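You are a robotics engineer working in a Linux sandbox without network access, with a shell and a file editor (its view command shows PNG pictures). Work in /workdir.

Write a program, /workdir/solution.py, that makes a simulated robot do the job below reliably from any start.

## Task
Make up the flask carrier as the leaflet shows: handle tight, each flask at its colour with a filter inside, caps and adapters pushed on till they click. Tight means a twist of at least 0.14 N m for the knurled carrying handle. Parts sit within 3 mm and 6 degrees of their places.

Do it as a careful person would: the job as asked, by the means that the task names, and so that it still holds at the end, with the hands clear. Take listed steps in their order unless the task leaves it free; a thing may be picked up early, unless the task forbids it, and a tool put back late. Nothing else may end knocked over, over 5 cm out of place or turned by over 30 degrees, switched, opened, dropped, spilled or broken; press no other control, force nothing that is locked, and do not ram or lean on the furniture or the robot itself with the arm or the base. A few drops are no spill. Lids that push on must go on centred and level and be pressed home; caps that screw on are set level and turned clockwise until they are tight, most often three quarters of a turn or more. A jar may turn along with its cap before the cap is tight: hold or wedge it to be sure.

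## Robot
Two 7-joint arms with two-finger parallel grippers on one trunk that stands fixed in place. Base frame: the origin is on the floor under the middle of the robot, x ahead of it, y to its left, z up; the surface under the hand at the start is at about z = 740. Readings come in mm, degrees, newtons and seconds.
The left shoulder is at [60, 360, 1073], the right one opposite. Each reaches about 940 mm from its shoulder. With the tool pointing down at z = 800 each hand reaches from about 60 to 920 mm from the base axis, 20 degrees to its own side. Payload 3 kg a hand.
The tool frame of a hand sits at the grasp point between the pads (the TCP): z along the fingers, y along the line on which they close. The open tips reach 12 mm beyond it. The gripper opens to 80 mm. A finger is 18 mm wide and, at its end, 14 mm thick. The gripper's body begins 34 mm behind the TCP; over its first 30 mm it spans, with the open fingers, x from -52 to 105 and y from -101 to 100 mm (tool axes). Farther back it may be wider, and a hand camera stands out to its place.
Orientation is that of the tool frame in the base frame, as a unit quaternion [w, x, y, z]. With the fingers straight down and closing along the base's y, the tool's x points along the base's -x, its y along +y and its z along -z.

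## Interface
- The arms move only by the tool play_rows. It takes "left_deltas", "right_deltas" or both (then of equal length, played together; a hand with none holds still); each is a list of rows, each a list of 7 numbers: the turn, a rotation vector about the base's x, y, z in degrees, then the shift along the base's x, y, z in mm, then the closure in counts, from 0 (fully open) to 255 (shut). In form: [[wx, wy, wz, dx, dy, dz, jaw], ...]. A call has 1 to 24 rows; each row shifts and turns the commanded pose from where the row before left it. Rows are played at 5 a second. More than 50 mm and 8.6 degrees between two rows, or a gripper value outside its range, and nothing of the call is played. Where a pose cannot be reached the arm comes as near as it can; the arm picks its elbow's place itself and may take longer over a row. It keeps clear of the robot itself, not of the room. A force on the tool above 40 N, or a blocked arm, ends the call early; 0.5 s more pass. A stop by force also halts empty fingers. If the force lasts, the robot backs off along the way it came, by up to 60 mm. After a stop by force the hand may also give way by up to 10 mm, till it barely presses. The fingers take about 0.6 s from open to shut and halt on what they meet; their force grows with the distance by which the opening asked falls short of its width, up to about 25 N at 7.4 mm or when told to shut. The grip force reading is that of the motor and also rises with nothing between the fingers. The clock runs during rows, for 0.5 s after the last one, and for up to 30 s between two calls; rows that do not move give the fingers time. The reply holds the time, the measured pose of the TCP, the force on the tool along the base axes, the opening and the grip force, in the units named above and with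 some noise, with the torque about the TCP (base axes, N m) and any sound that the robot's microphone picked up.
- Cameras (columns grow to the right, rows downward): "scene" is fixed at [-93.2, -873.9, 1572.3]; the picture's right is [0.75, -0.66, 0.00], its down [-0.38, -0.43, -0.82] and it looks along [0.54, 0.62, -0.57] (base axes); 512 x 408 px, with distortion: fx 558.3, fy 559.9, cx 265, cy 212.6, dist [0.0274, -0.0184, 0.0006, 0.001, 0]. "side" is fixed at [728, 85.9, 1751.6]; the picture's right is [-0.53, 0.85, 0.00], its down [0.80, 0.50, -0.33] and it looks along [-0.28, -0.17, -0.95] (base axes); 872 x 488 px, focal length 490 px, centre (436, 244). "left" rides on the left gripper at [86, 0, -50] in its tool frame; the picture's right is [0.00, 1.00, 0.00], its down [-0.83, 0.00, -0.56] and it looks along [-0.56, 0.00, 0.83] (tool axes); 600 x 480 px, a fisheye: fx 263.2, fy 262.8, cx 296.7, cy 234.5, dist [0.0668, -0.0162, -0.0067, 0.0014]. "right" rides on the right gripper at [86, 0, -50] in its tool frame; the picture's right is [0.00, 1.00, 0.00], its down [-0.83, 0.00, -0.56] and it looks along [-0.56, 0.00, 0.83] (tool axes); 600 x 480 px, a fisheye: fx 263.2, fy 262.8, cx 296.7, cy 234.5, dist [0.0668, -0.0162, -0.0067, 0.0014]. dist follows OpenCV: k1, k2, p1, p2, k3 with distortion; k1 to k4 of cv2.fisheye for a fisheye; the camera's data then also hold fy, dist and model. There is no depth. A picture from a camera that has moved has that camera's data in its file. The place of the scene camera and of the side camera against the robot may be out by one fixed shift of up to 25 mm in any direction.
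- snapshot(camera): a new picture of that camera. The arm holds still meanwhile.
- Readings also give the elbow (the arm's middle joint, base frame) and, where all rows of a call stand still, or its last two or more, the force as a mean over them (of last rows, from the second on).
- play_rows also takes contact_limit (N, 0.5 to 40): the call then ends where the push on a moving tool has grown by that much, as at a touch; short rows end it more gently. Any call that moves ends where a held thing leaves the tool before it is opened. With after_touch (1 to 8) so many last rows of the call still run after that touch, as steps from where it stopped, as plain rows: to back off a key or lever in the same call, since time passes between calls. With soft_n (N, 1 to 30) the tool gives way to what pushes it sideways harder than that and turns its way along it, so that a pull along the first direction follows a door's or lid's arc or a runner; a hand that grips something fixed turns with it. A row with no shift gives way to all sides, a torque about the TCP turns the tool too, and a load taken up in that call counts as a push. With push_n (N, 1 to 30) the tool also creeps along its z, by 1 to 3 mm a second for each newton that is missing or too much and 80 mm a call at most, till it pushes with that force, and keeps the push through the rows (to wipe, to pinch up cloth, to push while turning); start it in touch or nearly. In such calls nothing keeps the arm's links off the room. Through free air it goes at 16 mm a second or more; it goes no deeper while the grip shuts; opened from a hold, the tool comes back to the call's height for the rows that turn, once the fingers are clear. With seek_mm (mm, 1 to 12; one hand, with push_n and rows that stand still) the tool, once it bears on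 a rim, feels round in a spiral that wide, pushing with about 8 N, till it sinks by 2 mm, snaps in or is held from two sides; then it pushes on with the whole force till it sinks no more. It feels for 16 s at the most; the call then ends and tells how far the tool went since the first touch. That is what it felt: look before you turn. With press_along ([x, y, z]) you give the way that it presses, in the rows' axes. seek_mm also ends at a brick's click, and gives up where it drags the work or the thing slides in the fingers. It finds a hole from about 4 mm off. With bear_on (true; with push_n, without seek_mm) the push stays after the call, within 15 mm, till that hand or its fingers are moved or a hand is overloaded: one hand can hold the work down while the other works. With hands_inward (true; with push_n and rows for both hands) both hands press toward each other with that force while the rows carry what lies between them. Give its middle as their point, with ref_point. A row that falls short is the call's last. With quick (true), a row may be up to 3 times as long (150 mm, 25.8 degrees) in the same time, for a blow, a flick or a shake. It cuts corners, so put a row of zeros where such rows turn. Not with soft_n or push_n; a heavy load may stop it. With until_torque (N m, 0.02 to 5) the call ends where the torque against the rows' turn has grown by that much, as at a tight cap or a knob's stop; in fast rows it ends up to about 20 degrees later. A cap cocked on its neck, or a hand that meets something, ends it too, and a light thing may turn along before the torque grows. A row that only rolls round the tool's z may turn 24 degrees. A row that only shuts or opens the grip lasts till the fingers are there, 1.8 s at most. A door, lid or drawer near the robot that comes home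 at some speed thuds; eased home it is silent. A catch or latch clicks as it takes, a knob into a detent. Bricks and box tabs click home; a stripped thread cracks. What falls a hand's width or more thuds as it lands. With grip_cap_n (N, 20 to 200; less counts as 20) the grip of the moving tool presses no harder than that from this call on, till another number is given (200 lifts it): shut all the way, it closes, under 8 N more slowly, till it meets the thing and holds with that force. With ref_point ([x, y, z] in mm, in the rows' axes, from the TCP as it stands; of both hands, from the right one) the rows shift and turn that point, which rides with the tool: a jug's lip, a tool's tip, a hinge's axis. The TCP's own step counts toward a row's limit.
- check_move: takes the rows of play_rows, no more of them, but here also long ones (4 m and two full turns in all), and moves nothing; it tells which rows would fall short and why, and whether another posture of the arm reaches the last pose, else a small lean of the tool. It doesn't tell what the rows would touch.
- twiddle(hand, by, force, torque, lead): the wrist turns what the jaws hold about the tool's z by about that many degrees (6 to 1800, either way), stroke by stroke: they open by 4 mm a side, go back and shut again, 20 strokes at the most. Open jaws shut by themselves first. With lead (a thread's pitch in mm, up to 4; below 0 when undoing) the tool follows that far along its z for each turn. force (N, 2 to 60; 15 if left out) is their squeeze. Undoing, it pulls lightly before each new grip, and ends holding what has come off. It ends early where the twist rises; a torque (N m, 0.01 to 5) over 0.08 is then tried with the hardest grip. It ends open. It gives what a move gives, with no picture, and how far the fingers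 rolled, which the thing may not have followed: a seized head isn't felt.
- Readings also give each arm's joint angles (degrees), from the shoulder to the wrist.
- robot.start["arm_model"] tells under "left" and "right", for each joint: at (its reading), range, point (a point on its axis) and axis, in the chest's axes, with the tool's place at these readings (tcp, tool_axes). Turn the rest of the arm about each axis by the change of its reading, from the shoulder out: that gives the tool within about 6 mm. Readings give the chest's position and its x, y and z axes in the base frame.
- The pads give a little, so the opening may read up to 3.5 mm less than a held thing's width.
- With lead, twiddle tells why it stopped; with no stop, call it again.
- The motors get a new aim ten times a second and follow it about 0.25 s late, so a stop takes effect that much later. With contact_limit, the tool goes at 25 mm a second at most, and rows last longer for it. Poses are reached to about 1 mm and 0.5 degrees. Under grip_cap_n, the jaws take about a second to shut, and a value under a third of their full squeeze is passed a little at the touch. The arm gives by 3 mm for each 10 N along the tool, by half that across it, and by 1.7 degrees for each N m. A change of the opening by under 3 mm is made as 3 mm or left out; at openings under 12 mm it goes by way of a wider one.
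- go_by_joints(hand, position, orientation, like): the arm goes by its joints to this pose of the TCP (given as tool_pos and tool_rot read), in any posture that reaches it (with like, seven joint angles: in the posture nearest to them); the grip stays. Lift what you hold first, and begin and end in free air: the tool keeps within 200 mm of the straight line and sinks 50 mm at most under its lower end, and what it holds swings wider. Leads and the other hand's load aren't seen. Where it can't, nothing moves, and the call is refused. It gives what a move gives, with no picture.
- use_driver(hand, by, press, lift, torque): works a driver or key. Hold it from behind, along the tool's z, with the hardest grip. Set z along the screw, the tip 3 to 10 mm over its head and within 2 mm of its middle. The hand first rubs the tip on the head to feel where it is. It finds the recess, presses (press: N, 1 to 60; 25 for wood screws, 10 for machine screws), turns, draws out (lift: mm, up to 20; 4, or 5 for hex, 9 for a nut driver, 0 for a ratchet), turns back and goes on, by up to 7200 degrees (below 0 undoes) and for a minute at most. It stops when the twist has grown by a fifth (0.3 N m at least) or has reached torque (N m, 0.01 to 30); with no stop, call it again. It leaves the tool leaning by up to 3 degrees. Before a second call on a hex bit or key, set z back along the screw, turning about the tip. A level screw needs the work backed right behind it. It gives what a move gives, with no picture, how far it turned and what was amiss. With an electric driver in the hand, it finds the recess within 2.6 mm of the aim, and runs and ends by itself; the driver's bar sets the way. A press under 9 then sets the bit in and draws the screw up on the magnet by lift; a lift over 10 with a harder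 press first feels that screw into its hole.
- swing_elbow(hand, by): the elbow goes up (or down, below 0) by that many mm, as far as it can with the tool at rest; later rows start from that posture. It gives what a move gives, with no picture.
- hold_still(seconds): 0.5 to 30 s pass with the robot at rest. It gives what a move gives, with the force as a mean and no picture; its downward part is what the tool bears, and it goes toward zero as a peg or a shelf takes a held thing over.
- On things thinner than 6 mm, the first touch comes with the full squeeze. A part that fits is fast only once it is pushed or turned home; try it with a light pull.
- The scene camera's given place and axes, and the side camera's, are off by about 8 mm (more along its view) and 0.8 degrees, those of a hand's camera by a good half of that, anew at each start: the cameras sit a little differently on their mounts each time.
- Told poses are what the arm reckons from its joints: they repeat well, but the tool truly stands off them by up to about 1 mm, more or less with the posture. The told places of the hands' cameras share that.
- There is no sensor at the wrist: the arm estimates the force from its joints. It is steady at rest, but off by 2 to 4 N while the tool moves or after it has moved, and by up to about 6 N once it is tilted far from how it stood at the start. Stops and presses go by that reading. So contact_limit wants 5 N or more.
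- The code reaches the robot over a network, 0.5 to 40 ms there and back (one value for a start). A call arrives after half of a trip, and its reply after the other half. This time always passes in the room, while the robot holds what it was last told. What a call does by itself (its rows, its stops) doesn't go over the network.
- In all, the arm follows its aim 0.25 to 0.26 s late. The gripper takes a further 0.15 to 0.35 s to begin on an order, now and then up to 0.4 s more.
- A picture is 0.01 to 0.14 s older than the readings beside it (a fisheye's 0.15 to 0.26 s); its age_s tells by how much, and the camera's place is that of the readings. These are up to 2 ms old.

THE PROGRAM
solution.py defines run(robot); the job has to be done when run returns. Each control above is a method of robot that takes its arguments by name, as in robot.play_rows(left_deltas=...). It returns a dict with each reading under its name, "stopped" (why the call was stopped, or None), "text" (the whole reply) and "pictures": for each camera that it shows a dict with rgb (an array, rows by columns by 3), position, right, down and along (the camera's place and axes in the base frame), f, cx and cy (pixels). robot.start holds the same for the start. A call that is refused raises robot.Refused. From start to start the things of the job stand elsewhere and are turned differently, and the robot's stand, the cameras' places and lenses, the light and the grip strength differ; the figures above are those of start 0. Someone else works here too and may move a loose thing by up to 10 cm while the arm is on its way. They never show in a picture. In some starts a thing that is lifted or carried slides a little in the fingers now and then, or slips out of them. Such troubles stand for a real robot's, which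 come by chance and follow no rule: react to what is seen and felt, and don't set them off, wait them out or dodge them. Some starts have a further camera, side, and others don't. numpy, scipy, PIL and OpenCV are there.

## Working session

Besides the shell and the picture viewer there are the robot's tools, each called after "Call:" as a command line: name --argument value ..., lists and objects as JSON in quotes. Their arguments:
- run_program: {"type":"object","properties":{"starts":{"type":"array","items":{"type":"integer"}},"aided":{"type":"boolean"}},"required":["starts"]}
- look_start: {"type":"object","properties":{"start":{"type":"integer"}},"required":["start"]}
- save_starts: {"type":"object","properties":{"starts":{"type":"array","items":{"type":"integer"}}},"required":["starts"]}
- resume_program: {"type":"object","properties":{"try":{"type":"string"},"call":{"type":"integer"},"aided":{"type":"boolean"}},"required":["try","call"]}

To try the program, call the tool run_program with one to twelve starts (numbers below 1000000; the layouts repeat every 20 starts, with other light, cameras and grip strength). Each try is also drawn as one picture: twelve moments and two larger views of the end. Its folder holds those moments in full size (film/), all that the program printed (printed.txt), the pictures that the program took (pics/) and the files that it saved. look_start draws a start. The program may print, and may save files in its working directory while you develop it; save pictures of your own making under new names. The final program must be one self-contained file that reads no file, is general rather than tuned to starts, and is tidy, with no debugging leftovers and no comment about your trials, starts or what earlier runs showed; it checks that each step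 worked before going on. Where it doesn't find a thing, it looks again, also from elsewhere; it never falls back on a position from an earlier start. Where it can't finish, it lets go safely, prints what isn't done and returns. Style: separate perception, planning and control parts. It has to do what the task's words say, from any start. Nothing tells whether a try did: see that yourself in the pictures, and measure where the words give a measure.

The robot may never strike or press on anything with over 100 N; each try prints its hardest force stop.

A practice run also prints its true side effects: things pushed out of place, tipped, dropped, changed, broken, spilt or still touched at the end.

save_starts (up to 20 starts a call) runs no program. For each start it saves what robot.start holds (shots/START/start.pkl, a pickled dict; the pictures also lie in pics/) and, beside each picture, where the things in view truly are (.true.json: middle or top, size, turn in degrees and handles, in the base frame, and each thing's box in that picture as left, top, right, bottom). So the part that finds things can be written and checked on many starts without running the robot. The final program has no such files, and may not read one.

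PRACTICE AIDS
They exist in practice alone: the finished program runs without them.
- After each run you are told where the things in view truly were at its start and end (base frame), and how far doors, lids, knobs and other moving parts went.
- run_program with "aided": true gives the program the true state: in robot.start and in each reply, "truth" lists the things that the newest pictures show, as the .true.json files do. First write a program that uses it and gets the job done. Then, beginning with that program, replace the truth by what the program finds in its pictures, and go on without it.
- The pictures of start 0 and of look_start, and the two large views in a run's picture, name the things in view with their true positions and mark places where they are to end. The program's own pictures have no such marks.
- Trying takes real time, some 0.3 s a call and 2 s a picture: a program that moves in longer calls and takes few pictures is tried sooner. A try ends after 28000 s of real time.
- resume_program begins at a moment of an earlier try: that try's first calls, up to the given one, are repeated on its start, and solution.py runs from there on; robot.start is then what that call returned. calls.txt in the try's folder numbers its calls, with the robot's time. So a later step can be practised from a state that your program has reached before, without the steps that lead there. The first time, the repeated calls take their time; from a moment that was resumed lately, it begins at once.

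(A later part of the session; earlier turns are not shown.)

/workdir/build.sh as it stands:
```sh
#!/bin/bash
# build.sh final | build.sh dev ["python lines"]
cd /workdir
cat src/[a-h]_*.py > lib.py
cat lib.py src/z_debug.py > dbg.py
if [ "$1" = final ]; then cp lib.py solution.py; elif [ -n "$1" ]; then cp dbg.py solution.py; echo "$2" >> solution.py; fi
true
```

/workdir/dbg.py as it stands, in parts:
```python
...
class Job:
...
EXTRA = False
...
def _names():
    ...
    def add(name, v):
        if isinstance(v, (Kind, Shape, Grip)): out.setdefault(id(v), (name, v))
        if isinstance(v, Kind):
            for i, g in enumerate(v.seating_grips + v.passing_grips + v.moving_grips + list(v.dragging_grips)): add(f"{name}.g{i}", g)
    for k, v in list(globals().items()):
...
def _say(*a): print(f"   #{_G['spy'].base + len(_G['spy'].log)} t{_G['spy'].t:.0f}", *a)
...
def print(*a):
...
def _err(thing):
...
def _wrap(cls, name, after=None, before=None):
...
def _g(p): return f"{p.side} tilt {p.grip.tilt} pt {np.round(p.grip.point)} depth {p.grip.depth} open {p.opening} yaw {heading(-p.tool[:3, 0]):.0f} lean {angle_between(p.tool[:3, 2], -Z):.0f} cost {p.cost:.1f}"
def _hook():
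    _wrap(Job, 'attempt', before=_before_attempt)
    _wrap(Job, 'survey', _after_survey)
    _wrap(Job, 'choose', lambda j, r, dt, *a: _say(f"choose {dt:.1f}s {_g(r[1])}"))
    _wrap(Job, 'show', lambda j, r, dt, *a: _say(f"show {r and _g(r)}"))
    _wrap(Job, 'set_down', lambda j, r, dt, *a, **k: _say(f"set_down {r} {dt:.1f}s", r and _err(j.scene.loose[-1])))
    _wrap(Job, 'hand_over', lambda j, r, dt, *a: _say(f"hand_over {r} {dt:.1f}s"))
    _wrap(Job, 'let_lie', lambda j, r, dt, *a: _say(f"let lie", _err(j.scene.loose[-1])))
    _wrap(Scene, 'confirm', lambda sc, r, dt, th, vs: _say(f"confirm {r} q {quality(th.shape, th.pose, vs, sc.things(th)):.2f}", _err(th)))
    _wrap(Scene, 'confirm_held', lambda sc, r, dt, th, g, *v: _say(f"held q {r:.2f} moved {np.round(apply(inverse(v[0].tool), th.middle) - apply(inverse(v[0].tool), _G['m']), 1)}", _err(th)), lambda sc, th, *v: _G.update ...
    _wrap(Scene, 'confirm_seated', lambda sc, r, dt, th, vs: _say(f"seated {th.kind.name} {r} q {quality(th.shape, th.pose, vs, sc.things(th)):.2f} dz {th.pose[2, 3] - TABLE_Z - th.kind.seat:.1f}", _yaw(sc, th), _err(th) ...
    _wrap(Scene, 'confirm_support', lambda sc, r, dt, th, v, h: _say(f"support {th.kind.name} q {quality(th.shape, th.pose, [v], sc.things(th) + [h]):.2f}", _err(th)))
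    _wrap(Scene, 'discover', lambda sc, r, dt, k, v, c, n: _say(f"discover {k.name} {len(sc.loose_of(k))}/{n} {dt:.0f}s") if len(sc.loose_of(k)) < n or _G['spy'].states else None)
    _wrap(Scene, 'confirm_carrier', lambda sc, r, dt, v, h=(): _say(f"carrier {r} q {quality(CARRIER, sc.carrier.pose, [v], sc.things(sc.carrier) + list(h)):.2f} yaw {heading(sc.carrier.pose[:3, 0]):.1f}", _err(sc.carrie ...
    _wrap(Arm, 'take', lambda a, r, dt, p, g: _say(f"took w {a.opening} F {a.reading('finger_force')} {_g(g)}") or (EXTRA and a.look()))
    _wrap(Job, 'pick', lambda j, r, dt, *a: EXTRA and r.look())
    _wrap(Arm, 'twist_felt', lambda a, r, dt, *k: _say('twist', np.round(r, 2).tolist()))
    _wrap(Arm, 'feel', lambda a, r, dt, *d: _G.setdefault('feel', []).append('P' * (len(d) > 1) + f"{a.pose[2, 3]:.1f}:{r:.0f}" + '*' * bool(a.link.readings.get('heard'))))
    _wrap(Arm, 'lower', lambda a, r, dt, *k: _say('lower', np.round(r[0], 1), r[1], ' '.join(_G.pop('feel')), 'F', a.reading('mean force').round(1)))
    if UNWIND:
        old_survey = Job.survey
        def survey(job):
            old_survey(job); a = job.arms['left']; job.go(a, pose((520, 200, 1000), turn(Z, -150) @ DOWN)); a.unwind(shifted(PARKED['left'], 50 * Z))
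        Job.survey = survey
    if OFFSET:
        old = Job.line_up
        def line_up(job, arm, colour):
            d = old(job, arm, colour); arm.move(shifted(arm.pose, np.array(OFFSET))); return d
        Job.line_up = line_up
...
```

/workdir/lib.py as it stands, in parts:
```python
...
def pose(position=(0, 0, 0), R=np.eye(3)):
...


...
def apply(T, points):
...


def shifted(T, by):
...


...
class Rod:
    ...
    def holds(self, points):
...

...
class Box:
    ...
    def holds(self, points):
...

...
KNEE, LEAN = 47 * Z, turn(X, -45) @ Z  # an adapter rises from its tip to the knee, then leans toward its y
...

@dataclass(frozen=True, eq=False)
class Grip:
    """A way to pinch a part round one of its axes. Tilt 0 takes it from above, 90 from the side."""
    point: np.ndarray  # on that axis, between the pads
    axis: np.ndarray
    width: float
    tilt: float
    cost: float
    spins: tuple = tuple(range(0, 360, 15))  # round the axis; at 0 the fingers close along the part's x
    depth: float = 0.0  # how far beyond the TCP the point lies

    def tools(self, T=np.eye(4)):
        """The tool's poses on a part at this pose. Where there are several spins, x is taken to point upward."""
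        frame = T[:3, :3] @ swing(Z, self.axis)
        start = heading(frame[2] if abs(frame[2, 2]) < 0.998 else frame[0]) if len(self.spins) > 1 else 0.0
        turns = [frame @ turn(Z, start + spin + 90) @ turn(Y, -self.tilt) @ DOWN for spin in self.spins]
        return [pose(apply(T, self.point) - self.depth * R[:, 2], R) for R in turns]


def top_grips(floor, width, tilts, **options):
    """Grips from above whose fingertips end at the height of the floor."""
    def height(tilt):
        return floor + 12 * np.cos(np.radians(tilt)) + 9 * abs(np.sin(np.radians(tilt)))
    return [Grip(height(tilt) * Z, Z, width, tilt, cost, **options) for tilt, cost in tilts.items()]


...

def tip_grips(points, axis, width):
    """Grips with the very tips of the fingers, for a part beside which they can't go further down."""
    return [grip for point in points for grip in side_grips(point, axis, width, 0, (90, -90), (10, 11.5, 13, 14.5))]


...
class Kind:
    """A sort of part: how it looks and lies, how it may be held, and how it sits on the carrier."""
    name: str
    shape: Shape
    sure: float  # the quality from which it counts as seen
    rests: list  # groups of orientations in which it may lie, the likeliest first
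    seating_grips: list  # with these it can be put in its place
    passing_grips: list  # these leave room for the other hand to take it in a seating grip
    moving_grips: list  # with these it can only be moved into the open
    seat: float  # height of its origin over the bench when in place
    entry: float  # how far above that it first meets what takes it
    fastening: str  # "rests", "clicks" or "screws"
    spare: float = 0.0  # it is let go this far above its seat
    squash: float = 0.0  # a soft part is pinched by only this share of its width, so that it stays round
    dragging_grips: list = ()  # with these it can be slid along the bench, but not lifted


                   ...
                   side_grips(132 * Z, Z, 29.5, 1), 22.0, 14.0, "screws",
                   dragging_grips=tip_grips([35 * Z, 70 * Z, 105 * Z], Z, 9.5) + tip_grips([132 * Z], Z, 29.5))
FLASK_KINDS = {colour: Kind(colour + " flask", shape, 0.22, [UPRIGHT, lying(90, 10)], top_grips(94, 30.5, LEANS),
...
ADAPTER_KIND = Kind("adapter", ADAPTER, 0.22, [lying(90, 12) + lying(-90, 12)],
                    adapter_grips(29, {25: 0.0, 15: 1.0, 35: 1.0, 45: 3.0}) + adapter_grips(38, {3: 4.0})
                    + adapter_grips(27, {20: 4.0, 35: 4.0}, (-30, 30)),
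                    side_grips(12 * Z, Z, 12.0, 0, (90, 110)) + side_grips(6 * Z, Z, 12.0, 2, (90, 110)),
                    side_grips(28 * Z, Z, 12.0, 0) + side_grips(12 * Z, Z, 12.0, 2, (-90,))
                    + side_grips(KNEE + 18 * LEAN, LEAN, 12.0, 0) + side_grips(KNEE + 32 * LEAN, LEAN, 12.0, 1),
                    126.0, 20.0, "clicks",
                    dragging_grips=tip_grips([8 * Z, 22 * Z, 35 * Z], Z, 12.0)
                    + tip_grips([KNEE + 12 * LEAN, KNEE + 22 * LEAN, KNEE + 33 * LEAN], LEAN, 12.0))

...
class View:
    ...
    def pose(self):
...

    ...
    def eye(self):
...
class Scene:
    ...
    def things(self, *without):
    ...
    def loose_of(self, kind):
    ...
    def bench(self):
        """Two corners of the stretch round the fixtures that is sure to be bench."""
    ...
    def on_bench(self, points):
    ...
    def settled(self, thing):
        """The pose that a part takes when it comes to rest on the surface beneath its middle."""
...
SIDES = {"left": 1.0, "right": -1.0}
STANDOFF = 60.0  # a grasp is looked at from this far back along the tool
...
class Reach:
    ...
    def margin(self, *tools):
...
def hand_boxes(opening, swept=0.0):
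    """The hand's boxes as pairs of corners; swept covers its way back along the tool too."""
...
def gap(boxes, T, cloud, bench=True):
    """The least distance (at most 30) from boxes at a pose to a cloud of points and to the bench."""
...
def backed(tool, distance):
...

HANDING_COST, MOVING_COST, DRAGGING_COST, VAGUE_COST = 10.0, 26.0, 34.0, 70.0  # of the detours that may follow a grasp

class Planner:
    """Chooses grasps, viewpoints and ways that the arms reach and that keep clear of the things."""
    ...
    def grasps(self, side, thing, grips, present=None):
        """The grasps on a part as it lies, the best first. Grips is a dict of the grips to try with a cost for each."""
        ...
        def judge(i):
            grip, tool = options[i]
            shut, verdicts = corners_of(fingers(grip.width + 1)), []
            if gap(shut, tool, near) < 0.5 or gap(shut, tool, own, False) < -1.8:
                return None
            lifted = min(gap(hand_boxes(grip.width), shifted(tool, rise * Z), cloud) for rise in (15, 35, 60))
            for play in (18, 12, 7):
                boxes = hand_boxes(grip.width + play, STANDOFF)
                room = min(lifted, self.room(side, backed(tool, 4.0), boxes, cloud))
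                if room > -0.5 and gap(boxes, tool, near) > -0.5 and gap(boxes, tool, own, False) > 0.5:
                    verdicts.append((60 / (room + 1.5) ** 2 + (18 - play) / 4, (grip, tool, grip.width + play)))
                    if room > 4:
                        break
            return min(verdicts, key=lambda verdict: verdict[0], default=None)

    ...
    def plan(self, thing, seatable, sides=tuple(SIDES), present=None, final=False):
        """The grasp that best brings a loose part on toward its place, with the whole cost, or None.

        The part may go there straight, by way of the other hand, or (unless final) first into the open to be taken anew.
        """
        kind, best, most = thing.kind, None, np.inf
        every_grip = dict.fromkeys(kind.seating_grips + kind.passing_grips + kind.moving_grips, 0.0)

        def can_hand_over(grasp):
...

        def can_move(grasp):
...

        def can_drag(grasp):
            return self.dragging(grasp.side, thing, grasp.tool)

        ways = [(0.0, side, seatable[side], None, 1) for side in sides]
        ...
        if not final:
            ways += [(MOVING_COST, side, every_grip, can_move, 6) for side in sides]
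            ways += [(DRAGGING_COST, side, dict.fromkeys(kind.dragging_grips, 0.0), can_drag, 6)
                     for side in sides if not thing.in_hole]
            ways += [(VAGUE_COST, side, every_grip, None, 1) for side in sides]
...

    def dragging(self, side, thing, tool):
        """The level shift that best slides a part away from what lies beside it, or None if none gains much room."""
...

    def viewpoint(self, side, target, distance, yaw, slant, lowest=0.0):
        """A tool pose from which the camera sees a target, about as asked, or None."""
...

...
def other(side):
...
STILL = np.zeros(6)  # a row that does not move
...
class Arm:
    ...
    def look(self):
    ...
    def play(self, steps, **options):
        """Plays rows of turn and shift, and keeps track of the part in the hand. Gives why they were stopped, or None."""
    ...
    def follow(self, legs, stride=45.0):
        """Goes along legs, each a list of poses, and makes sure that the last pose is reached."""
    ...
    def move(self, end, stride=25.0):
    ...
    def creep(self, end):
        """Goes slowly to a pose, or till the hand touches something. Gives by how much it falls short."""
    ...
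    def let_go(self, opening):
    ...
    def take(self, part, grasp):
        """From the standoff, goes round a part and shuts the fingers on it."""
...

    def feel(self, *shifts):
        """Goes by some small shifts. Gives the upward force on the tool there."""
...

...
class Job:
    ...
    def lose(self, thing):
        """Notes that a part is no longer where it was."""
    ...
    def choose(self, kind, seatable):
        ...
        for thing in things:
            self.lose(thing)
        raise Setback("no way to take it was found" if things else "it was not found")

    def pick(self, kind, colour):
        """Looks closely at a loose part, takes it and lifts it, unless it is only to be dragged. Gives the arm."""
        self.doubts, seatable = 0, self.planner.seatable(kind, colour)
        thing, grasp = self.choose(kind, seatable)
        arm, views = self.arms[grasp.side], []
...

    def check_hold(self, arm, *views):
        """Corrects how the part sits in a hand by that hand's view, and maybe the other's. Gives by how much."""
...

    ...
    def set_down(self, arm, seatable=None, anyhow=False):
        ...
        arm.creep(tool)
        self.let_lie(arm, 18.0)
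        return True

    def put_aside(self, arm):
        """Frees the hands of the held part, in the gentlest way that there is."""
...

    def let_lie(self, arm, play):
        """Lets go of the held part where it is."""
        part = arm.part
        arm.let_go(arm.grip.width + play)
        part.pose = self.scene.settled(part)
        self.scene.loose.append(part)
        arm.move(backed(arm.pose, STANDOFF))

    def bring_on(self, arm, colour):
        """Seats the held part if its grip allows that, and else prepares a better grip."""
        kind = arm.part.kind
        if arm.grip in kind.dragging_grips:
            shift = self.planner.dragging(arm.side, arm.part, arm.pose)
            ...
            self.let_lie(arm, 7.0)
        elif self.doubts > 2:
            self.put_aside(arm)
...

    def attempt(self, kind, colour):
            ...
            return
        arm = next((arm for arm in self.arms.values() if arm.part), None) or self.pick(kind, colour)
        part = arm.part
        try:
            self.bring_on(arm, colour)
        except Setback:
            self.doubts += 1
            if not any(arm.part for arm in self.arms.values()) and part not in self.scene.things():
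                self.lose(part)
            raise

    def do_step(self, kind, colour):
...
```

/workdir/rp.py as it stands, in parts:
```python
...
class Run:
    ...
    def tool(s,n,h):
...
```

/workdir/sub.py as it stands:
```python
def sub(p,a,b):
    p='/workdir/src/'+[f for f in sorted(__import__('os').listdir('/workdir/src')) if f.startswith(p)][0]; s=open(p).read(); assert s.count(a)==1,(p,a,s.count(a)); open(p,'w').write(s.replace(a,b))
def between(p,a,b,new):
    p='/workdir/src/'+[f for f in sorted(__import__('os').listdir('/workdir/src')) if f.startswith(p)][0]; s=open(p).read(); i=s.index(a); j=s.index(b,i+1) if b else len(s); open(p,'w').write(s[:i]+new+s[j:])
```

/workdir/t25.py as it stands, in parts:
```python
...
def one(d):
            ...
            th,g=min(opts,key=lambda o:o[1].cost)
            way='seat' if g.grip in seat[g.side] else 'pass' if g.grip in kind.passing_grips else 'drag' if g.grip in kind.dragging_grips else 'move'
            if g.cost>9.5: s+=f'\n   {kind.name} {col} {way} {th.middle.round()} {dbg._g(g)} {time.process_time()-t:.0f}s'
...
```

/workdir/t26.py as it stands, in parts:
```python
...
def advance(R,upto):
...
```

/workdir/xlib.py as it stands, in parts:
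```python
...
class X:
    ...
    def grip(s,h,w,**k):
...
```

View /workdir/v/a.png

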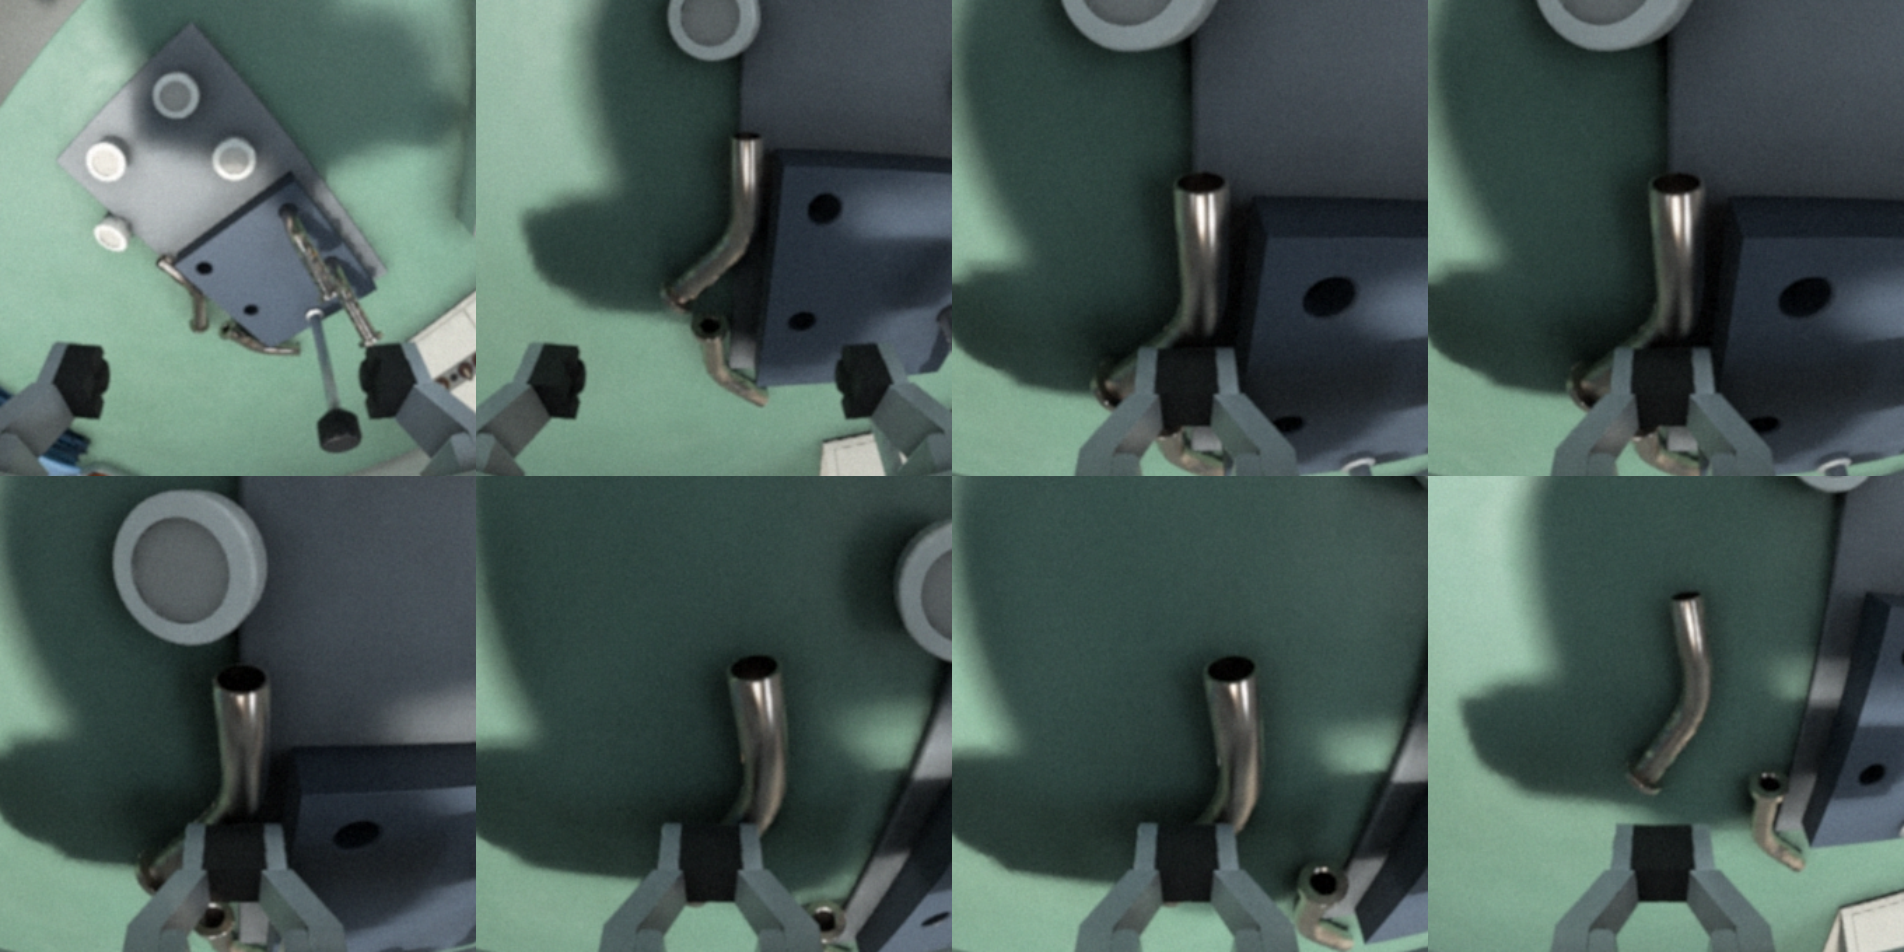

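```bash
cd /workdir; cp -r src src_bak_1210; cat > e2.py <<'E'
from sub import *
sub('b_','''    depth: float = 0.0  # how far beyond the TCP the point lies
''','''    depth: float = 0.0  # how far beyond the TCP the point lies
    plays: tuple = (18, 12, 7)  # by how much the fingers may open wider than the part
''')
sub('b_','''def top_grips(floor, width, tilts, **options):
    """Grips from above whose fingertips end at the height of the floor."""
    def height(tilt):
        return floor + 12 * np.cos(np.radians(tilt)) + 9 * abs(np.sin(np.radians(tilt)))
    return [Grip(height(tilt) * Z, Z, width, tilt, cost, **options) for tilt, cost in tilts.items()]
''','''class Press(Grip):
    """The shut fingertips, set from above on a lying part to slide it along the bench."""

    def tools(self, T=np.eye(4)):
        return super().tools(pose(apply(T, self.point) - self.point + (self.depth + tip_drop(self.tilt)) * Z))


def tip_drop(tilt):
    """How far below the TCP the fingertips end."""
    return 12 * np.cos(np.radians(tilt)) + 9 * abs(np.sin(np.radians(tilt)))


def top_grips(floor, width, tilts, **options):
    """Grips from above whose fingertips end at the height of the floor."""
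    return [Grip((floor + tip_drop(tilt)) * Z, Z, width, tilt, cost, **options) for tilt, cost in tilts.items()]
''')
sub('b_','''class Press(Grip):
    """The shut fingertips, set from above on a lying part to slide it along the bench."""

    def tools(self, T=np.eye(4)):
        return super().tools(pose(apply(T, self.point) - self.point + (self.depth + tip_drop(self.tilt)) * Z))
''','''@dataclass(frozen=True, eq=False)
class Press(Grip):
    """The shut fingertips, set from above on a lying part to slide it along the bench."""
    radius: float = 0.0  # of the part at the point

    def tools(self, T=np.eye(4)):
        return super().tools(pose(apply(T, self.point) - self.point + (self.radius + 1.5 + tip_drop(self.tilt)) * Z))
''')
between('b_','def tip_grips(','@dataclass(frozen=True, eq=False)\nclass Kind','''def presses(point, radius, cost):
    return [Press(point, Z, 0.0, tilt, cost + abs(tilt) / 10, tuple(range(0, 360, 20)), plays=(1,), radius=radius)
            for tilt in (0, 15, -15, 30, -30)]


''')
sub('b_',"    dragging_grips: list = ()  # with these it can be slid along the bench, but not lifted","    presses: list = ()  # with these it can be slid out of a place that is too narrow for a grip")
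sub('b_',"dragging_grips=tip_grips([35 * Z, 70 * Z, 105 * Z], Z, 9.5) + tip_grips([132 * Z], Z, 29.5))","presses=presses(90 * Z, 4.8, 0) + presses(55 * Z, 4.8, 1) + presses(132 * Z, 14.5, 1))")
sub('b_','''                    dragging_grips=tip_grips([8 * Z, 22 * Z, 35 * Z], Z, 12.0)
                    + tip_grips([KNEE + 12 * LEAN, KNEE + 22 * LEAN, KNEE + 33 * LEAN], LEAN, 12.0))''','''                    presses=presses(KNEE + 2 * (LEAN - Z), 6.0, 0) + presses(25 * Z, 6.0, 2) + presses(KNEE + 22 * LEAN, 6.0, 2))''')
sub('e_',"HANDING_COST, MOVING_COST, DRAGGING_COST, VAGUE_COST","HANDING_COST, MOVING_COST, SLIDING_COST, VAGUE_COST")
sub('e_',"for play in (18, 12, 7):","for play in grip.plays:")
sub('e_',"(18 - play) / 4,","(grip.plays[0] - play) / 4,")
sub('e_','''        def can_drag(grasp):
            return self.dragging(grasp.side, thing, grasp.tool)
''','''        def can_slide(grasp):
            return self.sliding(grasp.side, thing, grasp.tool)
''')
sub('e_','''            ways += [(DRAGGING_COST, side, dict.fromkeys(kind.dragging_grips, 0.0), can_drag, 6)
                     for side in sides if not thing.in_hole]''','''            ways += [(SLIDING_COST, side, dict.fromkeys(kind.presses, 0.0), can_slide, 12) for side in sides if not thing.in_hole]''')
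sub('e_','''        every_grip = dict.fromkeys(kind.seating_grips + kind.passing_grips + kind.moving_grips, 0.0)
''','''        every_grip = dict.fromkeys(kind.grips, 0.0)
''')
sub('b_','''that is too narrow for a grip
''','''that is too narrow for a grip

    @property
    def grips(self):
        return self.seating_grips + self.passing_grips + self.moving_grips
''')
between('e_','    def dragging(','    def viewpoint(','''    def sliding(self, side, thing, tool):
        """The level steps that slide a part, pressed at this tool pose, to where there is room to grip it, or None."""
        cloud, skin, tried = self.cloud(thing), thing.skin[::3], []
        cloud = cloud[np.linalg.norm(cloud - thing.middle, axis=1) < 450]
        sunk = self.scene.settled(thing)[2, 3] - thing.pose[2, 3]
        tree, boxes = cKDTree(cloud[cloud[:, 2] > skin[:, 2].min() + 1]), hand_boxes(1.0)
        others = [other for other in self.scene.things(thing) if np.linalg.norm(other.middle - thing.middle) < 200 + other.shape.reach]

        def buried(shift):
            return sum(other.holds(skin + shift + 2.5 * Z).sum() for other in others)

        def passable(shift):
            there = shifted(tool, shift + min(sunk, 0.0) * Z)
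            return (self.scene.on_bench(skin + shift).all() and self.arms[side].reach.margin(there) > 3
                    and gap(boxes, there, cloud, False) > least_gap and buried(shift) <= most_buried)

        least_gap, most_buried = min(4.0, gap(boxes, shifted(tool, min(sunk, 0.0) * Z), cloud, False) - 0.5), buried(0 * Z)
        queue, seen = [(0.0, (0, 0), [])], {(0, 0)}
        while queue and len(tried) < 10:
            cost, cell, steps = heapq.heappop(queue)
            shift = 8.0 * np.array([*cell, 0])
            free = tree.query(skin + shift)[0].min()
            if free > 24 and all(np.linalg.norm(shift - earlier) > 24 for earlier in [0 * Z] + tried):
                tried.append(shift)
                if self.lies_open(thing, shift):
                    return steps
            for step in itertools.product((-1, 0, 1), repeat=2):
                onward, step = (cell[0] + step[0], cell[1] + step[1]), 8.0 * np.array([*step, 0])
                if onward not in seen and np.hypot(*onward) < 22:
                    seen.add(onward)
                    if passable(shift + step):
                        heapq.heappush(queue, (cost + np.linalg.norm(step) * (1 + 12 / (free + 2)), onward, steps + [step]))
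        return None

    def lies_open(self, thing, shift):
        """Whether there would be ample room to grip a part after a level shift."""
        before, grips = thing.pose, dict.fromkeys(thing.kind.grips, 0.0)
        thing.pose = shifted(before, shift)
        thing.pose = self.scene.settled(thing)
        costs = [grasp.cost for side in SIDES for grasp in itertools.islice(self.grasps(side, thing, grips), 1)]
        thing.pose = before
        return min(costs, default=np.inf) < 9

''')
sub('f_','''    def feel(self, *shifts):''','''    def slide(self, tool, steps):
        """From the standoff, sets the shut fingertips on a part and slides it by some level steps. Gives how far it went."""
        self.move(backed(tool, STANDOFF))
        self.move(backed(tool, 14.0))
        self.creep(tool)
        on_top, start = self.creep(shifted(self.pose, -9 * Z)) > 1, self.pose
        for first in range(0, len(steps), 3):
            rows = [STILL] * 2 + [np.array([0, 0, 0, *step / 2]) for step in steps[first:first + 3] for _ in range(2)]
            on_top = on_top and not self.play(rows, push_n=8.0, press_along=[0, 0, -1])
            on_top = on_top and self.pose[2, 3] > tool[2, 3] - 11
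        way = (self.pose - start)[:3, 3] * (1, 1, 0)
        self.move(shifted(self.pose, 8 * Z), 8.0)
        self.move(backed(self.pose, STANDOFF))
        return way

    def feel(self, *shifts):''')
sub('g_','''        """Looks closely at a loose part, takes it and lifts it, unless it is only to be dragged. Gives the arm."""
        self.doubts, seatable = 0, self.planner.seatable(kind, colour)
''','''        """Chooses a loose part, and looks at it from close by. Gives it, with the grasp at whose standoff the hand is."""
        seatable = self.planner.seatable(kind, colour)
''')
sub('g_','def pick(self, kind, colour):','def approach(self, kind, colour):')
between('g_','''        self.lose(thing)
        try:
            arm.take(thing, grasp)''','    def check_hold(','''        return thing, grasp

    def pick(self, thing, grasp):
        """Takes a loose part and lifts it."""
        arm, self.doubts = self.arms[grasp.side], 0
        self.lose(thing)
        try:
            arm.take(thing, grasp)
            out = shifted(arm.pose, 24 * (thing.pose[:3, 2] if thing.in_hole else Z))
            thing.in_hole = False
            arm.follow([[out, shifted(out, 30 * Z)]], 14.0)
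        except Setback:
            self.planner.shunned.append(grasp.tool)
            raise

    def slide_out(self, thing, grasp):
        """Slides a loose part to where it can be gripped, and finds it there."""
        steps = self.planner.sliding(grasp.side, thing, grasp.tool)
        self.planner.shunned.append(grasp.tool)
        way = self.arms[grasp.side].slide(grasp.tool, steps)
        thing.pose = shifted(thing.pose, way)
        self.lose(thing)

''')
between('g_','''        if arm.grip in kind.dragging_grips:''','''self.doubts > 2:''','''        if ''')
sub('g_','''        arm = next((arm for arm in self.arms.values() if arm.part), None) or self.pick(kind, colour)
        part = arm.part
''','''        arm = next((arm for arm in self.arms.values() if arm.part), None)
        if arm is None:
            thing, grasp = self.approach(kind, colour)
            if grasp.grip in kind.presses:
                self.slide_out(thing, grasp)
                return
            self.pick(thing, grasp)
            arm = self.arms[grasp.side]
        part = arm.part
''')
between('g_','''        self.let_lie(arm, 18.0)''','    def put_aside(','''        part = arm.part
        arm.let_go(arm.grip.width + 18)
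        part.pose = self.scene.settled(part)
        self.scene.loose.append(part)
        arm.move(backed(arm.pose, STANDOFF))
        return True

''')
between('g_','    def let_lie(','    def bring_on(','')
sub('z_',"v.seating_grips + v.passing_grips + v.moving_grips + list(v.dragging_grips)","v.grips + list(v.presses)")
sub('z_',"""    _wrap(Job, 'let_lie', lambda j, r, dt, *a: _say(f"let lie", _err(j.scene.loose[-1])))
""","""    _wrap(Arm, 'slide', lambda a, r, dt, t, st: _say(f"slid {np.round(r)} of {np.sum(st, axis=0)}"))
""")
sub('z_',"""    _wrap(Job, 'pick', lambda j, r, dt, *a: EXTRA and r.look())
""","")
E
python3 e2.py; sed -i "s/'drag' if g.grip in kind.dragging_grips/'slide %s'%np.array(j.planner.sliding(g.side,th,g.tool)).sum(0) if g.grip in kind.presses/" t25.py; ./build.sh; OMP_NUM_THREADS=1 timeout 560 python3 t25.py
```

```text
018_start40
   adapter yellow move [ 582. -341.  753.] right tilt 90 pt [ 0. 23. 70.] depth 6 open 30.0 yaw -47 lean 12 cost 33.1 2s
   adapter green slide [  8. -24.   0.] [ 676. -326.  748.] right tilt 0 pt [ 0.  1. 46.] depth 0.0 open 1.0 yaw 10 lean 0 cost 34.5 2s
018_start45
   handle None slide [  32. -120.    0.] [ 797. -188.  751.] right tilt 0 pt [  0.   0. 132.] depth 0.0 open 1.0 yaw 10 lean 0 cost 51.2 7s
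   filter green move [ 678. -290.  750.] right tilt 0 pt [ 0.  0. 18.] depth 0.0 open 47.0 yaw -82 lean 14 cost 29.1 2s
   adapter yellow move [ 743. -247.  789.] right tilt 25 pt [ 0.  0. 44.] depth 0.0 open 30.0 yaw -0 lean 21 cost 27.0 1s
   adapter green move [ 743. -162.  789.] right tilt 25 pt [ 0.  0. 44.] depth 0.0 open 30.0 yaw -1 lean 20 cost 27.0 1s
019_start42
   adapter blue pass [ 808. -238.  748.] right tilt 90 pt [ 0.  0. 12.] depth 7.5 open 19.0 yaw 120 lean 2 cost 27.0 4s
   adapter yellow slide [ 0. 32.  0.] [ 721. -224.  750.] right tilt 0 pt [ 0.  1. 46.] depth 0.0 open 1.0 yaw 10 lean 0 cost 34.3 4s
   adapter green slide [  8. -24.   0.] [ 779. -374.  749.] right tilt 0 pt [ 0.  1. 46.] depth 0.0 open 1.0 yaw -10 lean 0 cost 35.5 2s
019_start43
   adapter green slide [ -8. -24.   0.] [ 598. -348.  748.] right tilt 0 pt [ 0.  1. 46.] depth 0.0 open 1.0 yaw 90 lean 0 cost 35.5 2s
019_start44
   adapter green move [ 666. -305.  749.] right tilt 90 pt [ 0. 13. 60.] depth 4 open 30.0 yaw -25 lean 1 cost 29.5 1s
019_start48
   yellow flask yellow seat [753. 258. 799.] left tilt -12 pt [  0.   0. 108.] depth 0.0 open 48.5 yaw 60 lean 12 cost 14.9 3s
   NONE adapter green
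019_start49
   adapter green slide [  8. -32.   0.] [ 579. -323.  751.] right tilt 15 pt [ 0.  1. 46.] depth 0.0 open 1.0 yaw 10 lean 15 cost 36.3 3s
019_start50
   adapter green move [ 608. -266.  747.] right tilt -90 pt [ 0.  0. 28.] depth 7.5 open 30.0 yaw -53 lean 3 cost 31.8 1s
019_start51
   adapter blue move [ 683. -285.  748.] right tilt -90 pt [ 0.  0. 28.] depth 6 open 30.0 yaw 10 lean 7 cost 30.1 4s
   adapter yellow move [ 637. -242.  746.] right tilt 90 pt [ 0. 13. 60.] depth 7.5 open 30.0 yaw 81 lean 6 cost 32.0 2s
   adapter green slide [ 16. -24.   0.] [ 640. -448.  751.] right tilt 0 pt [ 0.  1. 46.] depth 0.0 open 1.0 yaw -10 lean 0 cost 34.3 2s
019_start52
   adapter blue seat [ 681. -162.  789.] right tilt 35 pt [ 0.  0. 42.] depth 0.0 open 30.0 yaw 30 lean 31 cost 9.7 2s
019_start53
   adapter green slide [24.  8.  0.] [ 734. -238.  747.] right tilt 0 pt [ 0.  1. 46.] depth 0.0 open 1.0 yaw 10 lean 0 cost 34.4 3s
019_start54
   adapter green slide [ 40. -40.   0.] [ 740. -260.  747.] right tilt 0 pt [ 0.  1. 46.] depth 0.0 open 1.0 yaw 10 lean 0 cost 34.2 7s
019_start55
   blue flask blue seat [700. 200. 799.] right tilt 35 pt [  0.   0. 109.] depth 0.0 open 48.5 yaw 45 lean 35 cost 12.9 2s
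   adapter red seat [ 668. -393.  789.] right tilt 20 pt [ 0.  0. 41.] depth 0.0 open 30.0 yaw 33 lean 17 cost 15.1 3s
   adapter blue seat [ 663. -310.  789.] right tilt -15 pt [ 0.  0. 43.] depth 0.0 open 30.0 yaw -177 lean 11 cost 10.5 2s
   adapter yellow pass [ 739. -225.  748.] right tilt 90 pt [ 0.  0. 12.] depth 7.5 open 30.0 yaw -31 lean 1 cost 18.0 2s
   adapter green slide [ -8. -24.   0.] [ 744. -448.  747.] right tilt 0 pt [ 0.  1. 46.] depth 0.0 open 1.0 yaw -10 lean 0 cost 34.6 2s
019_start56
   adapter yellow pass [ 609. -224.  753.] right tilt 110 pt [0. 0. 6.] depth 4 open 19.0 yaw 42 lean 3 cost 27.8 5s
   adapter green slide [ 8. 40.  0.] [ 713. -240.  752.] right tilt 0 pt [ 0.  1. 46.] depth 0.0 open 1.0 yaw 90 lean 0 cost 35.2 3s
```

```bash
cd /workdir; cat > t29.py <<'E'
from t27 import *
import time
j=advance(Run('019_start48'),16); sc=j.scene; p=j.planner; th=sc.loose_of(ADAPTER_KIND)[0]
print(th.pose, sc.bench(), sc.leaflet.pose[:3,3])
old=Planner.lies_open
def lo(s,t,sh):
    r=old(s,t,sh); print('   open?',sh,r); return r
Planner.lies_open=lo
for g in itertools.islice(p.grasps('right',th,dict.fromkeys(ADAPTER_KIND.presses,0)),4):
    t=time.time(); print(dbg._g(g)); print(p.sliding('right',th,g.tool), time.time()-t)
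E
OMP_NUM_THREADS=1 python3 t29.py
```

```text
[[  -0.1   -0.6    0.8  752.2]
 [  -0.1   -0.8   -0.6 -114.4]
 [   1.    -0.1    0.   749.8]
 [   0.     0.     0.     1. ]] [[ 486.1 -428.4]
 [ 884.3  379.1]] [869.9 -29.6 741.5]
right tilt 15 pt [ 0.  0. 25.] depth 0.0 open 1.0 yaw 70 lean 15 cost 6.0
None 0.1647660732269287
right tilt 15 pt [ 0.  0. 25.] depth 0.0 open 1.0 yaw 90 lean 15 cost 7.0
None 0.1210031509399414
right tilt 0 pt [ 0. 16. 63.] depth 0.0 open 1.0 yaw -10 lean 0 cost 7.2
None 0.3274383544921875
right tilt 0 pt [ 0. 16. 63.] depth 0.0 open 1.0 yaw -30 lean 0 cost 8.7
None 0.1802051067352295
```

```bash
cd /workdir; cat > t29.py <<'E'
from t27 import *
import time
j=advance(Run('019_start48'),16); sc=j.scene; p=j.planner; th=sc.loose_of(ADAPTER_KIND)[0]
cloud=p.cloud(th); skin=th.skin[::3]; others=sc.things(th); boxes=hand_boxes(1.0)
print(sc.settled(th)[2,3]-th.pose[2,3])
gs=list(itertools.islice(p.grasps('right',th,dict.fromkeys(ADAPTER_KIND.presses,0)),30))
for g in gs: print(dbg._g(g))
for g in (gs[0],gs[2]):
  print(dbg._g(g))
  for ix in range(8,-4,-1):
    print(' '.join(f"{sum(o.holds(skin+sh+2.5*Z).sum() for o in others):2d}/{gap(boxes,shifted(g.tool,sh-3*Z),cloud,False):3.0f}" for iy in range(4,-12,-1) for sh in [8.*np.array([ix,iy,0])]))
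E
OMP_NUM_THREADS=1 python3 t29.py
```

```text
2.2048875681851996
right tilt 15 pt [ 0.  0. 25.] depth 0.0 open 1.0 yaw 70 lean 15 cost 6.0
right tilt 15 pt [ 0.  0. 25.] depth 0.0 open 1.0 yaw 90 lean 15 cost 7.0
right tilt 0 pt [ 0. 16. 63.] depth 0.0 open 1.0 yaw -10 lean 0 cost 7.2
right tilt 0 pt [ 0. 16. 63.] depth 0.0 open 1.0 yaw -30 lean 0 cost 8.7
right tilt 15 pt [ 0.  0. 25.] depth 0.0 open 1.0 yaw 110 lean 15 cost 9.0
right tilt -30 pt [ 0.  0. 25.] depth 0.0 open 1.0 yaw -110 lean 30 cost 9.1
right tilt 0 pt [ 0.  1. 46.] depth 0.0 open 1.0 yaw 170 lean 0 cost 9.6
right tilt 0 pt [ 0.  1. 46.] depth 0.0 open 1.0 yaw -10 lean 0 cost 10.0
right tilt -15 pt [ 0. 16. 63.] depth 0.0 open 1.0 yaw 130 lean 15 cost 10.4
right tilt -15 pt [ 0. 16. 63.] depth 0.0 open 1.0 yaw 110 lean 15 cost 11.2
right tilt 0 pt [ 0. 16. 63.] depth 0.0 open 1.0 yaw 130 lean 0 cost 11.9
right tilt -30 pt [ 0. 16. 63.] depth 0.0 open 1.0 yaw -110 lean 30 cost 12.2
right tilt 15 pt [ 0. 16. 63.] depth 0.0 open 1.0 yaw 70 lean 15 cost 12.8
right tilt -30 pt [ 0. 16. 63.] depth 0.0 open 1.0 yaw -130 lean 30 cost 13.8
right tilt -30 pt [ 0.  1. 46.] depth 0.0 open 1.0 yaw -110 lean 30 cost 14.3
right tilt -15 pt [ 0.  0. 25.] depth 0.0 open 1.0 yaw -110 lean 15 cost 15.8
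right tilt 30 pt [ 0.  0. 25.] depth 0.0 open 1.0 yaw 110 lean 30 cost 16.5
right tilt -15 pt [ 0. 16. 63.] depth 0.0 open 1.0 yaw -110 lean 15 cost 19.9
right tilt 15 pt [ 0.  0. 25.] depth 0.0 open 1.0 yaw 130 lean 15 cost 22.4
right tilt 15 pt [ 0. 16. 63.] depth 0.0 open 1.0 yaw -30 lean 15 cost 28.8
right tilt -15 pt [ 0. 16. 63.] depth 0.0 open 1.0 yaw 150 lean 15 cost 29.6
right tilt 15 pt [ 0.  0. 25.] depth 0.0 open 1.0 yaw 70 lean 15 cost 6.0
 9/-21 11/-19 12/-20 15/-20 13/-20 13/-21 14/-21 14/-21 14/-22 15/-22 15/-23  8/-23  7/-24  4/-23  2/-23  4/-19
 4/-25  4/-20  3/-16  4/-15  5/-15  5/-15  5/-16  7/-16  6/-17  5/-18  9/-19  4/-19  2/-19  1/-20  0/-20  0/-16
 0/-28  0/-23  0/-17  0/-11  0/-12  0/-12  0/-12  0/-13  1/-13  2/-13  3/-13  0/-14  0/-14  0/-14  0/-14  0/-14
 0/-29  0/-23  0/-17  0/-10  0/ -7  0/ -7  0/ -7  0/ -8  0/ -8  0/ -9  0/ -9  0/ -9  0/-10  0/-10  0/-11  0/-10
 0/-29  0/-22  0/-15  0/ -7  0/ -5  0/ -6  0/ -6  0/ -6  0/ -7  0/ -6  0/ -7  0/ -7  0/ -7  0/ -7  0/ -7  0/ -6
 0/-27  0/-19  0/-12  0/ -5  0/  0  0/ -0  0/ -1  0/ -1  5/ -2  5/ -2  5/ -2  5/ -3  5/ -3  5/ -4  5/ -5  5/ -5
 0/-24  0/-17  0/ -9  0/ -3  0/  3  0/  3  0/ -3  4/ -2 14/ -3 17/ -2 17/ -3 17/ -2 17/ -3 17/ -2 17/ -2 17/ -3
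10/-21  0/-14  0/ -7  0/ -1  0/  6  0/  1  0/ -5  7/ -5 20/ -5 23/ -5 23/ -6 23/ -5 23/ -6 23/ -5 23/ -6 23/ -5
14/-19 10/-11  0/ -5  0/  1  0/  5  0/ -2  4/ -6 15/ -7 29/ -6 32/ -7 32/ -6 32/ -7 32/ -6 32/ -7 32/ -6 32/ -7
21/-16 15/ -9 10/ -3  1/  3  1/  3  7/ -3 20/ -6 33/ -7 47/ -6 49/ -6 49/ -6 48/ -6 48/ -6 48/ -6 48/ -6 48/ -6
37/-13 29/-10 28/ -6 21/ -2 26/  4 37/ -3 55/ -6 68/ -6 82/ -7 85/ -6 85/ -7 85/ -6 85/ -6 85/ -7 82/ -6 81/ -7
60/-13 55/-13 48/-10 44/ -4 62/  1 74/ -3 92/ -6 105/ -7 119/ -6 122/ -7 121/ -6 121/ -7 121/ -6 121/ -7 109/ -7 105/ -6
right tilt 0 pt [ 0. 16. 63.] depth 0.0 open 1.0 yaw -10 lean 0 cost 7.2
 9/ -9 11/ -9 12/ -9 15/ -9 13/ -9 13/ -9 14/ -9 14/ -9 14/-10 15/-11 15/-12  8/-12  7/-13  4/-13  2/-12  4/ -8
 4/ -1  4/ -2  3/ -3  4/ -3  5/ -4  5/ -5  5/ -6  7/ -6  6/ -7  5/ -8  9/ -8  4/ -9  2/ -9  1/ -9  0/ -9  0/ -7
 0/  1  0/  1  0/  0  0/ -0  0/ -1  0/ -1  0/ -1  0/ -1  1/ -1  2/ -1  3/ -1  0/ -1  0/ -2  0/ -3  0/ -4  0/ -4
 0/  2  0/  8  0/  7  0/  7  0/  7  0/  6  0/  6  0/  5  0/  4  0/  3  0/  2  0/  2  0/  1  0/  1  0/ -0  0/ -1
 0/  4  0/ 11  0/ 13  0/ 13  0/ 12  0/ 12  0/ 11  0/ 11  0/ 10  0/  9  0/  9  0/  8  0/  8  0/  8  0/  7  0/  7
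 0/  5  0/ 13  0/ 21  0/ 20  0/ 19  0/ 19  0/ 18  0/ 18  5/ 17  5/ 16  5/ 15  5/ 15  5/ 14  5/ 14  5/ 13  5/ 12
 0/  6  0/ 14  0/ 17  0/ 19  0/ 19  0/ 19  0/ 19  4/ 19 14/ 19 17/ 20 17/ 19 17/ 19 17/ 19 17/ 19 17/ 20 17/ 19
10/  4  0/  6  0/ 10  0/ 13  0/ 13  0/ 13  0/ 13  7/ 13 20/ 13 23/ 13 23/ 13 23/ 13 23/ 13 23/ 13 23/ 13 23/ 13
14/ -3 10/ -1  0/  4  0/  8  0/  8  0/  8  4/  7 15/  8 29/  7 32/  8 32/  7 32/  8 32/  8 32/  8 32/  8 32/  8
21/ -5 15/ -4 10/  0  1/ -0  1/  0  7/ -0 20/  0 33/ -0 47/  0 49/ -0 49/ -0 48/ -0 48/ -0 48/  0 48/ -0 48/  0
37/ -5 29/ -6 28/ -5 21/ -6 26/ -6 37/ -6 55/ -6 68/ -5 82/ -6 85/ -5 85/ -7 85/ -5 85/ -7 85/ -5 82/ -7 81/ -5
60/-10 55/ -9 48/ -8 44/ -6 62/ -6 74/ -5 92/ -7 105/ -5 119/ -7 122/ -5 121/ -7 121/ -5 121/ -7 121/ -5 109/ -6 105/ -6
```

```bash
cd /workdir; cat > e2.py <<'E'
from sub import *
sub('e_',"if free > 24 and all(np.linalg.norm(shift - earlier) > 24 for","if free > max(10, 30 - cost / 20) and all(np.linalg.norm(shift - earlier) > 24 for")
sub('e_',"np.hypot(*onward) < 22","np.hypot(*onward) < 30")
sub('e_',"while queue and len(tried) < 10:","while queue and len(tried) < 12:")
sub('e_',"        others = [other for other in self.scene.things(thing) if np.linalg.norm(other.middle - thing.middle) < 200 + other.shape.reach]\n","")
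sub('e_',"""            return sum(other.holds(skin + shift + 2.5 * Z).sum() for other in others)""","""            return sum(other.holds(skin + shift + 2.5 * Z).sum() for other in self.scene.things(thing)
                       if np.linalg.norm(other.middle - thing.middle - shift) < other.shape.reach + thing.shape.reach)""")
sub('e_',"cloud = cloud[np.linalg.norm(cloud - thing.middle, axis=1) < 450]\n        sunk","cloud = cloud[np.linalg.norm(cloud - thing.middle, axis=1) < 500]\n        sunk")
E
python3 e2.py; ./build.sh; cat > t29.py <<'E'
from t27 import *
import time
j=advance(Run('019_start48'),16); sc=j.scene; p=j.planner; th=sc.loose_of(ADAPTER_KIND)[0]
old=Planner.lies_open
def lo(s,t,sh):
    r=old(s,t,sh); print('   open?',sh,r); return r
Planner.lies_open=lo
for g in itertools.islice(p.grasps('right',th,dict.fromkeys(ADAPTER_KIND.presses,0)),4):
    t=time.time(); print(dbg._g(g)); r=p.sliding('right',th,g.tool); print(r and np.cumsum(r,0)[:,:2].tolist(), time.time()-t)
E
OMP_NUM_THREADS=1 python3 t29.py
```

```text
right tilt 15 pt [ 0.  0. 25.] depth 0.0 open 1.0 yaw 70 lean 15 cost 6.0
None 0.1535022258758545
right tilt 15 pt [ 0.  0. 25.] depth 0.0 open 1.0 yaw 90 lean 15 cost 7.0
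None 0.12240481376647949
right tilt 0 pt [ 0. 16. 63.] depth 0.0 open 1.0 yaw -10 lean 0 cost 7.2
None 0.2985520362854004
right tilt 0 pt [ 0. 16. 63.] depth 0.0 open 1.0 yaw -30 lean 0 cost 8.7
None 0.16269779205322266
```

```bash
cd /workdir; cat > t29.py <<'E'
from t27 import *
import time
j=advance(Run('019_start48'),16); sc=j.scene; p=j.planner; th=sc.loose_of(ADAPTER_KIND)[0]
cloud=p.cloud(th); skin=th.skin[::3]; others=sc.things(th); boxes=hand_boxes(1.0)
gs=list(itertools.islice(p.grasps('right',th,dict.fromkeys(ADAPTER_KIND.presses,0)),30))
g=gs[2]; print(g.tool[:3,3])
for ix in range(6,-1,-1):
    print(' '.join(f"{j.arms['right'].reach.margin(shifted(g.tool,sh)):3.0f}/{int(sc.on_bench(skin+sh).all())}" for iy in range(4,-22,-2) for sh in [8.*np.array([ix,iy,0])]))
E
OMP_NUM_THREADS=1 python3 t29.py
```

```text
[ 795.2 -162.3  769.3]
-18/1 -14/1 -11/1  -8/1  -7/1  -6/1  -6/1  -4/1  -2/1  -0/1   1/1   1/1   1/1
-14/1 -11/1  -7/1  -4/1  -3/1  -2/1  -1/1   0/1   2/1   4/1   5/1   5/1   5/1
-11/1  -6/1  -3/1  -0/1   1/1   2/1   3/1   4/1   6/1   8/1   9/1   9/1   9/1
 -5/1  -2/1   1/1   4/1   5/1   6/1   7/1   8/1  10/1  12/1  13/1  13/1  13/1
 -1/1   2/1   5/1   8/1   9/1  10/1  11/1  12/1  14/1  16/1  17/1  17/1  17/1
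  3/1   6/1   9/1  11/1  13/1  14/1  15/1  16/1  18/1  19/1  21/1  21/1  21/1
  7/1  10/1  13/1  15/1  17/1  18/1  19/1  20/1  22/1  23/1  25/1  25/1  25/1
```

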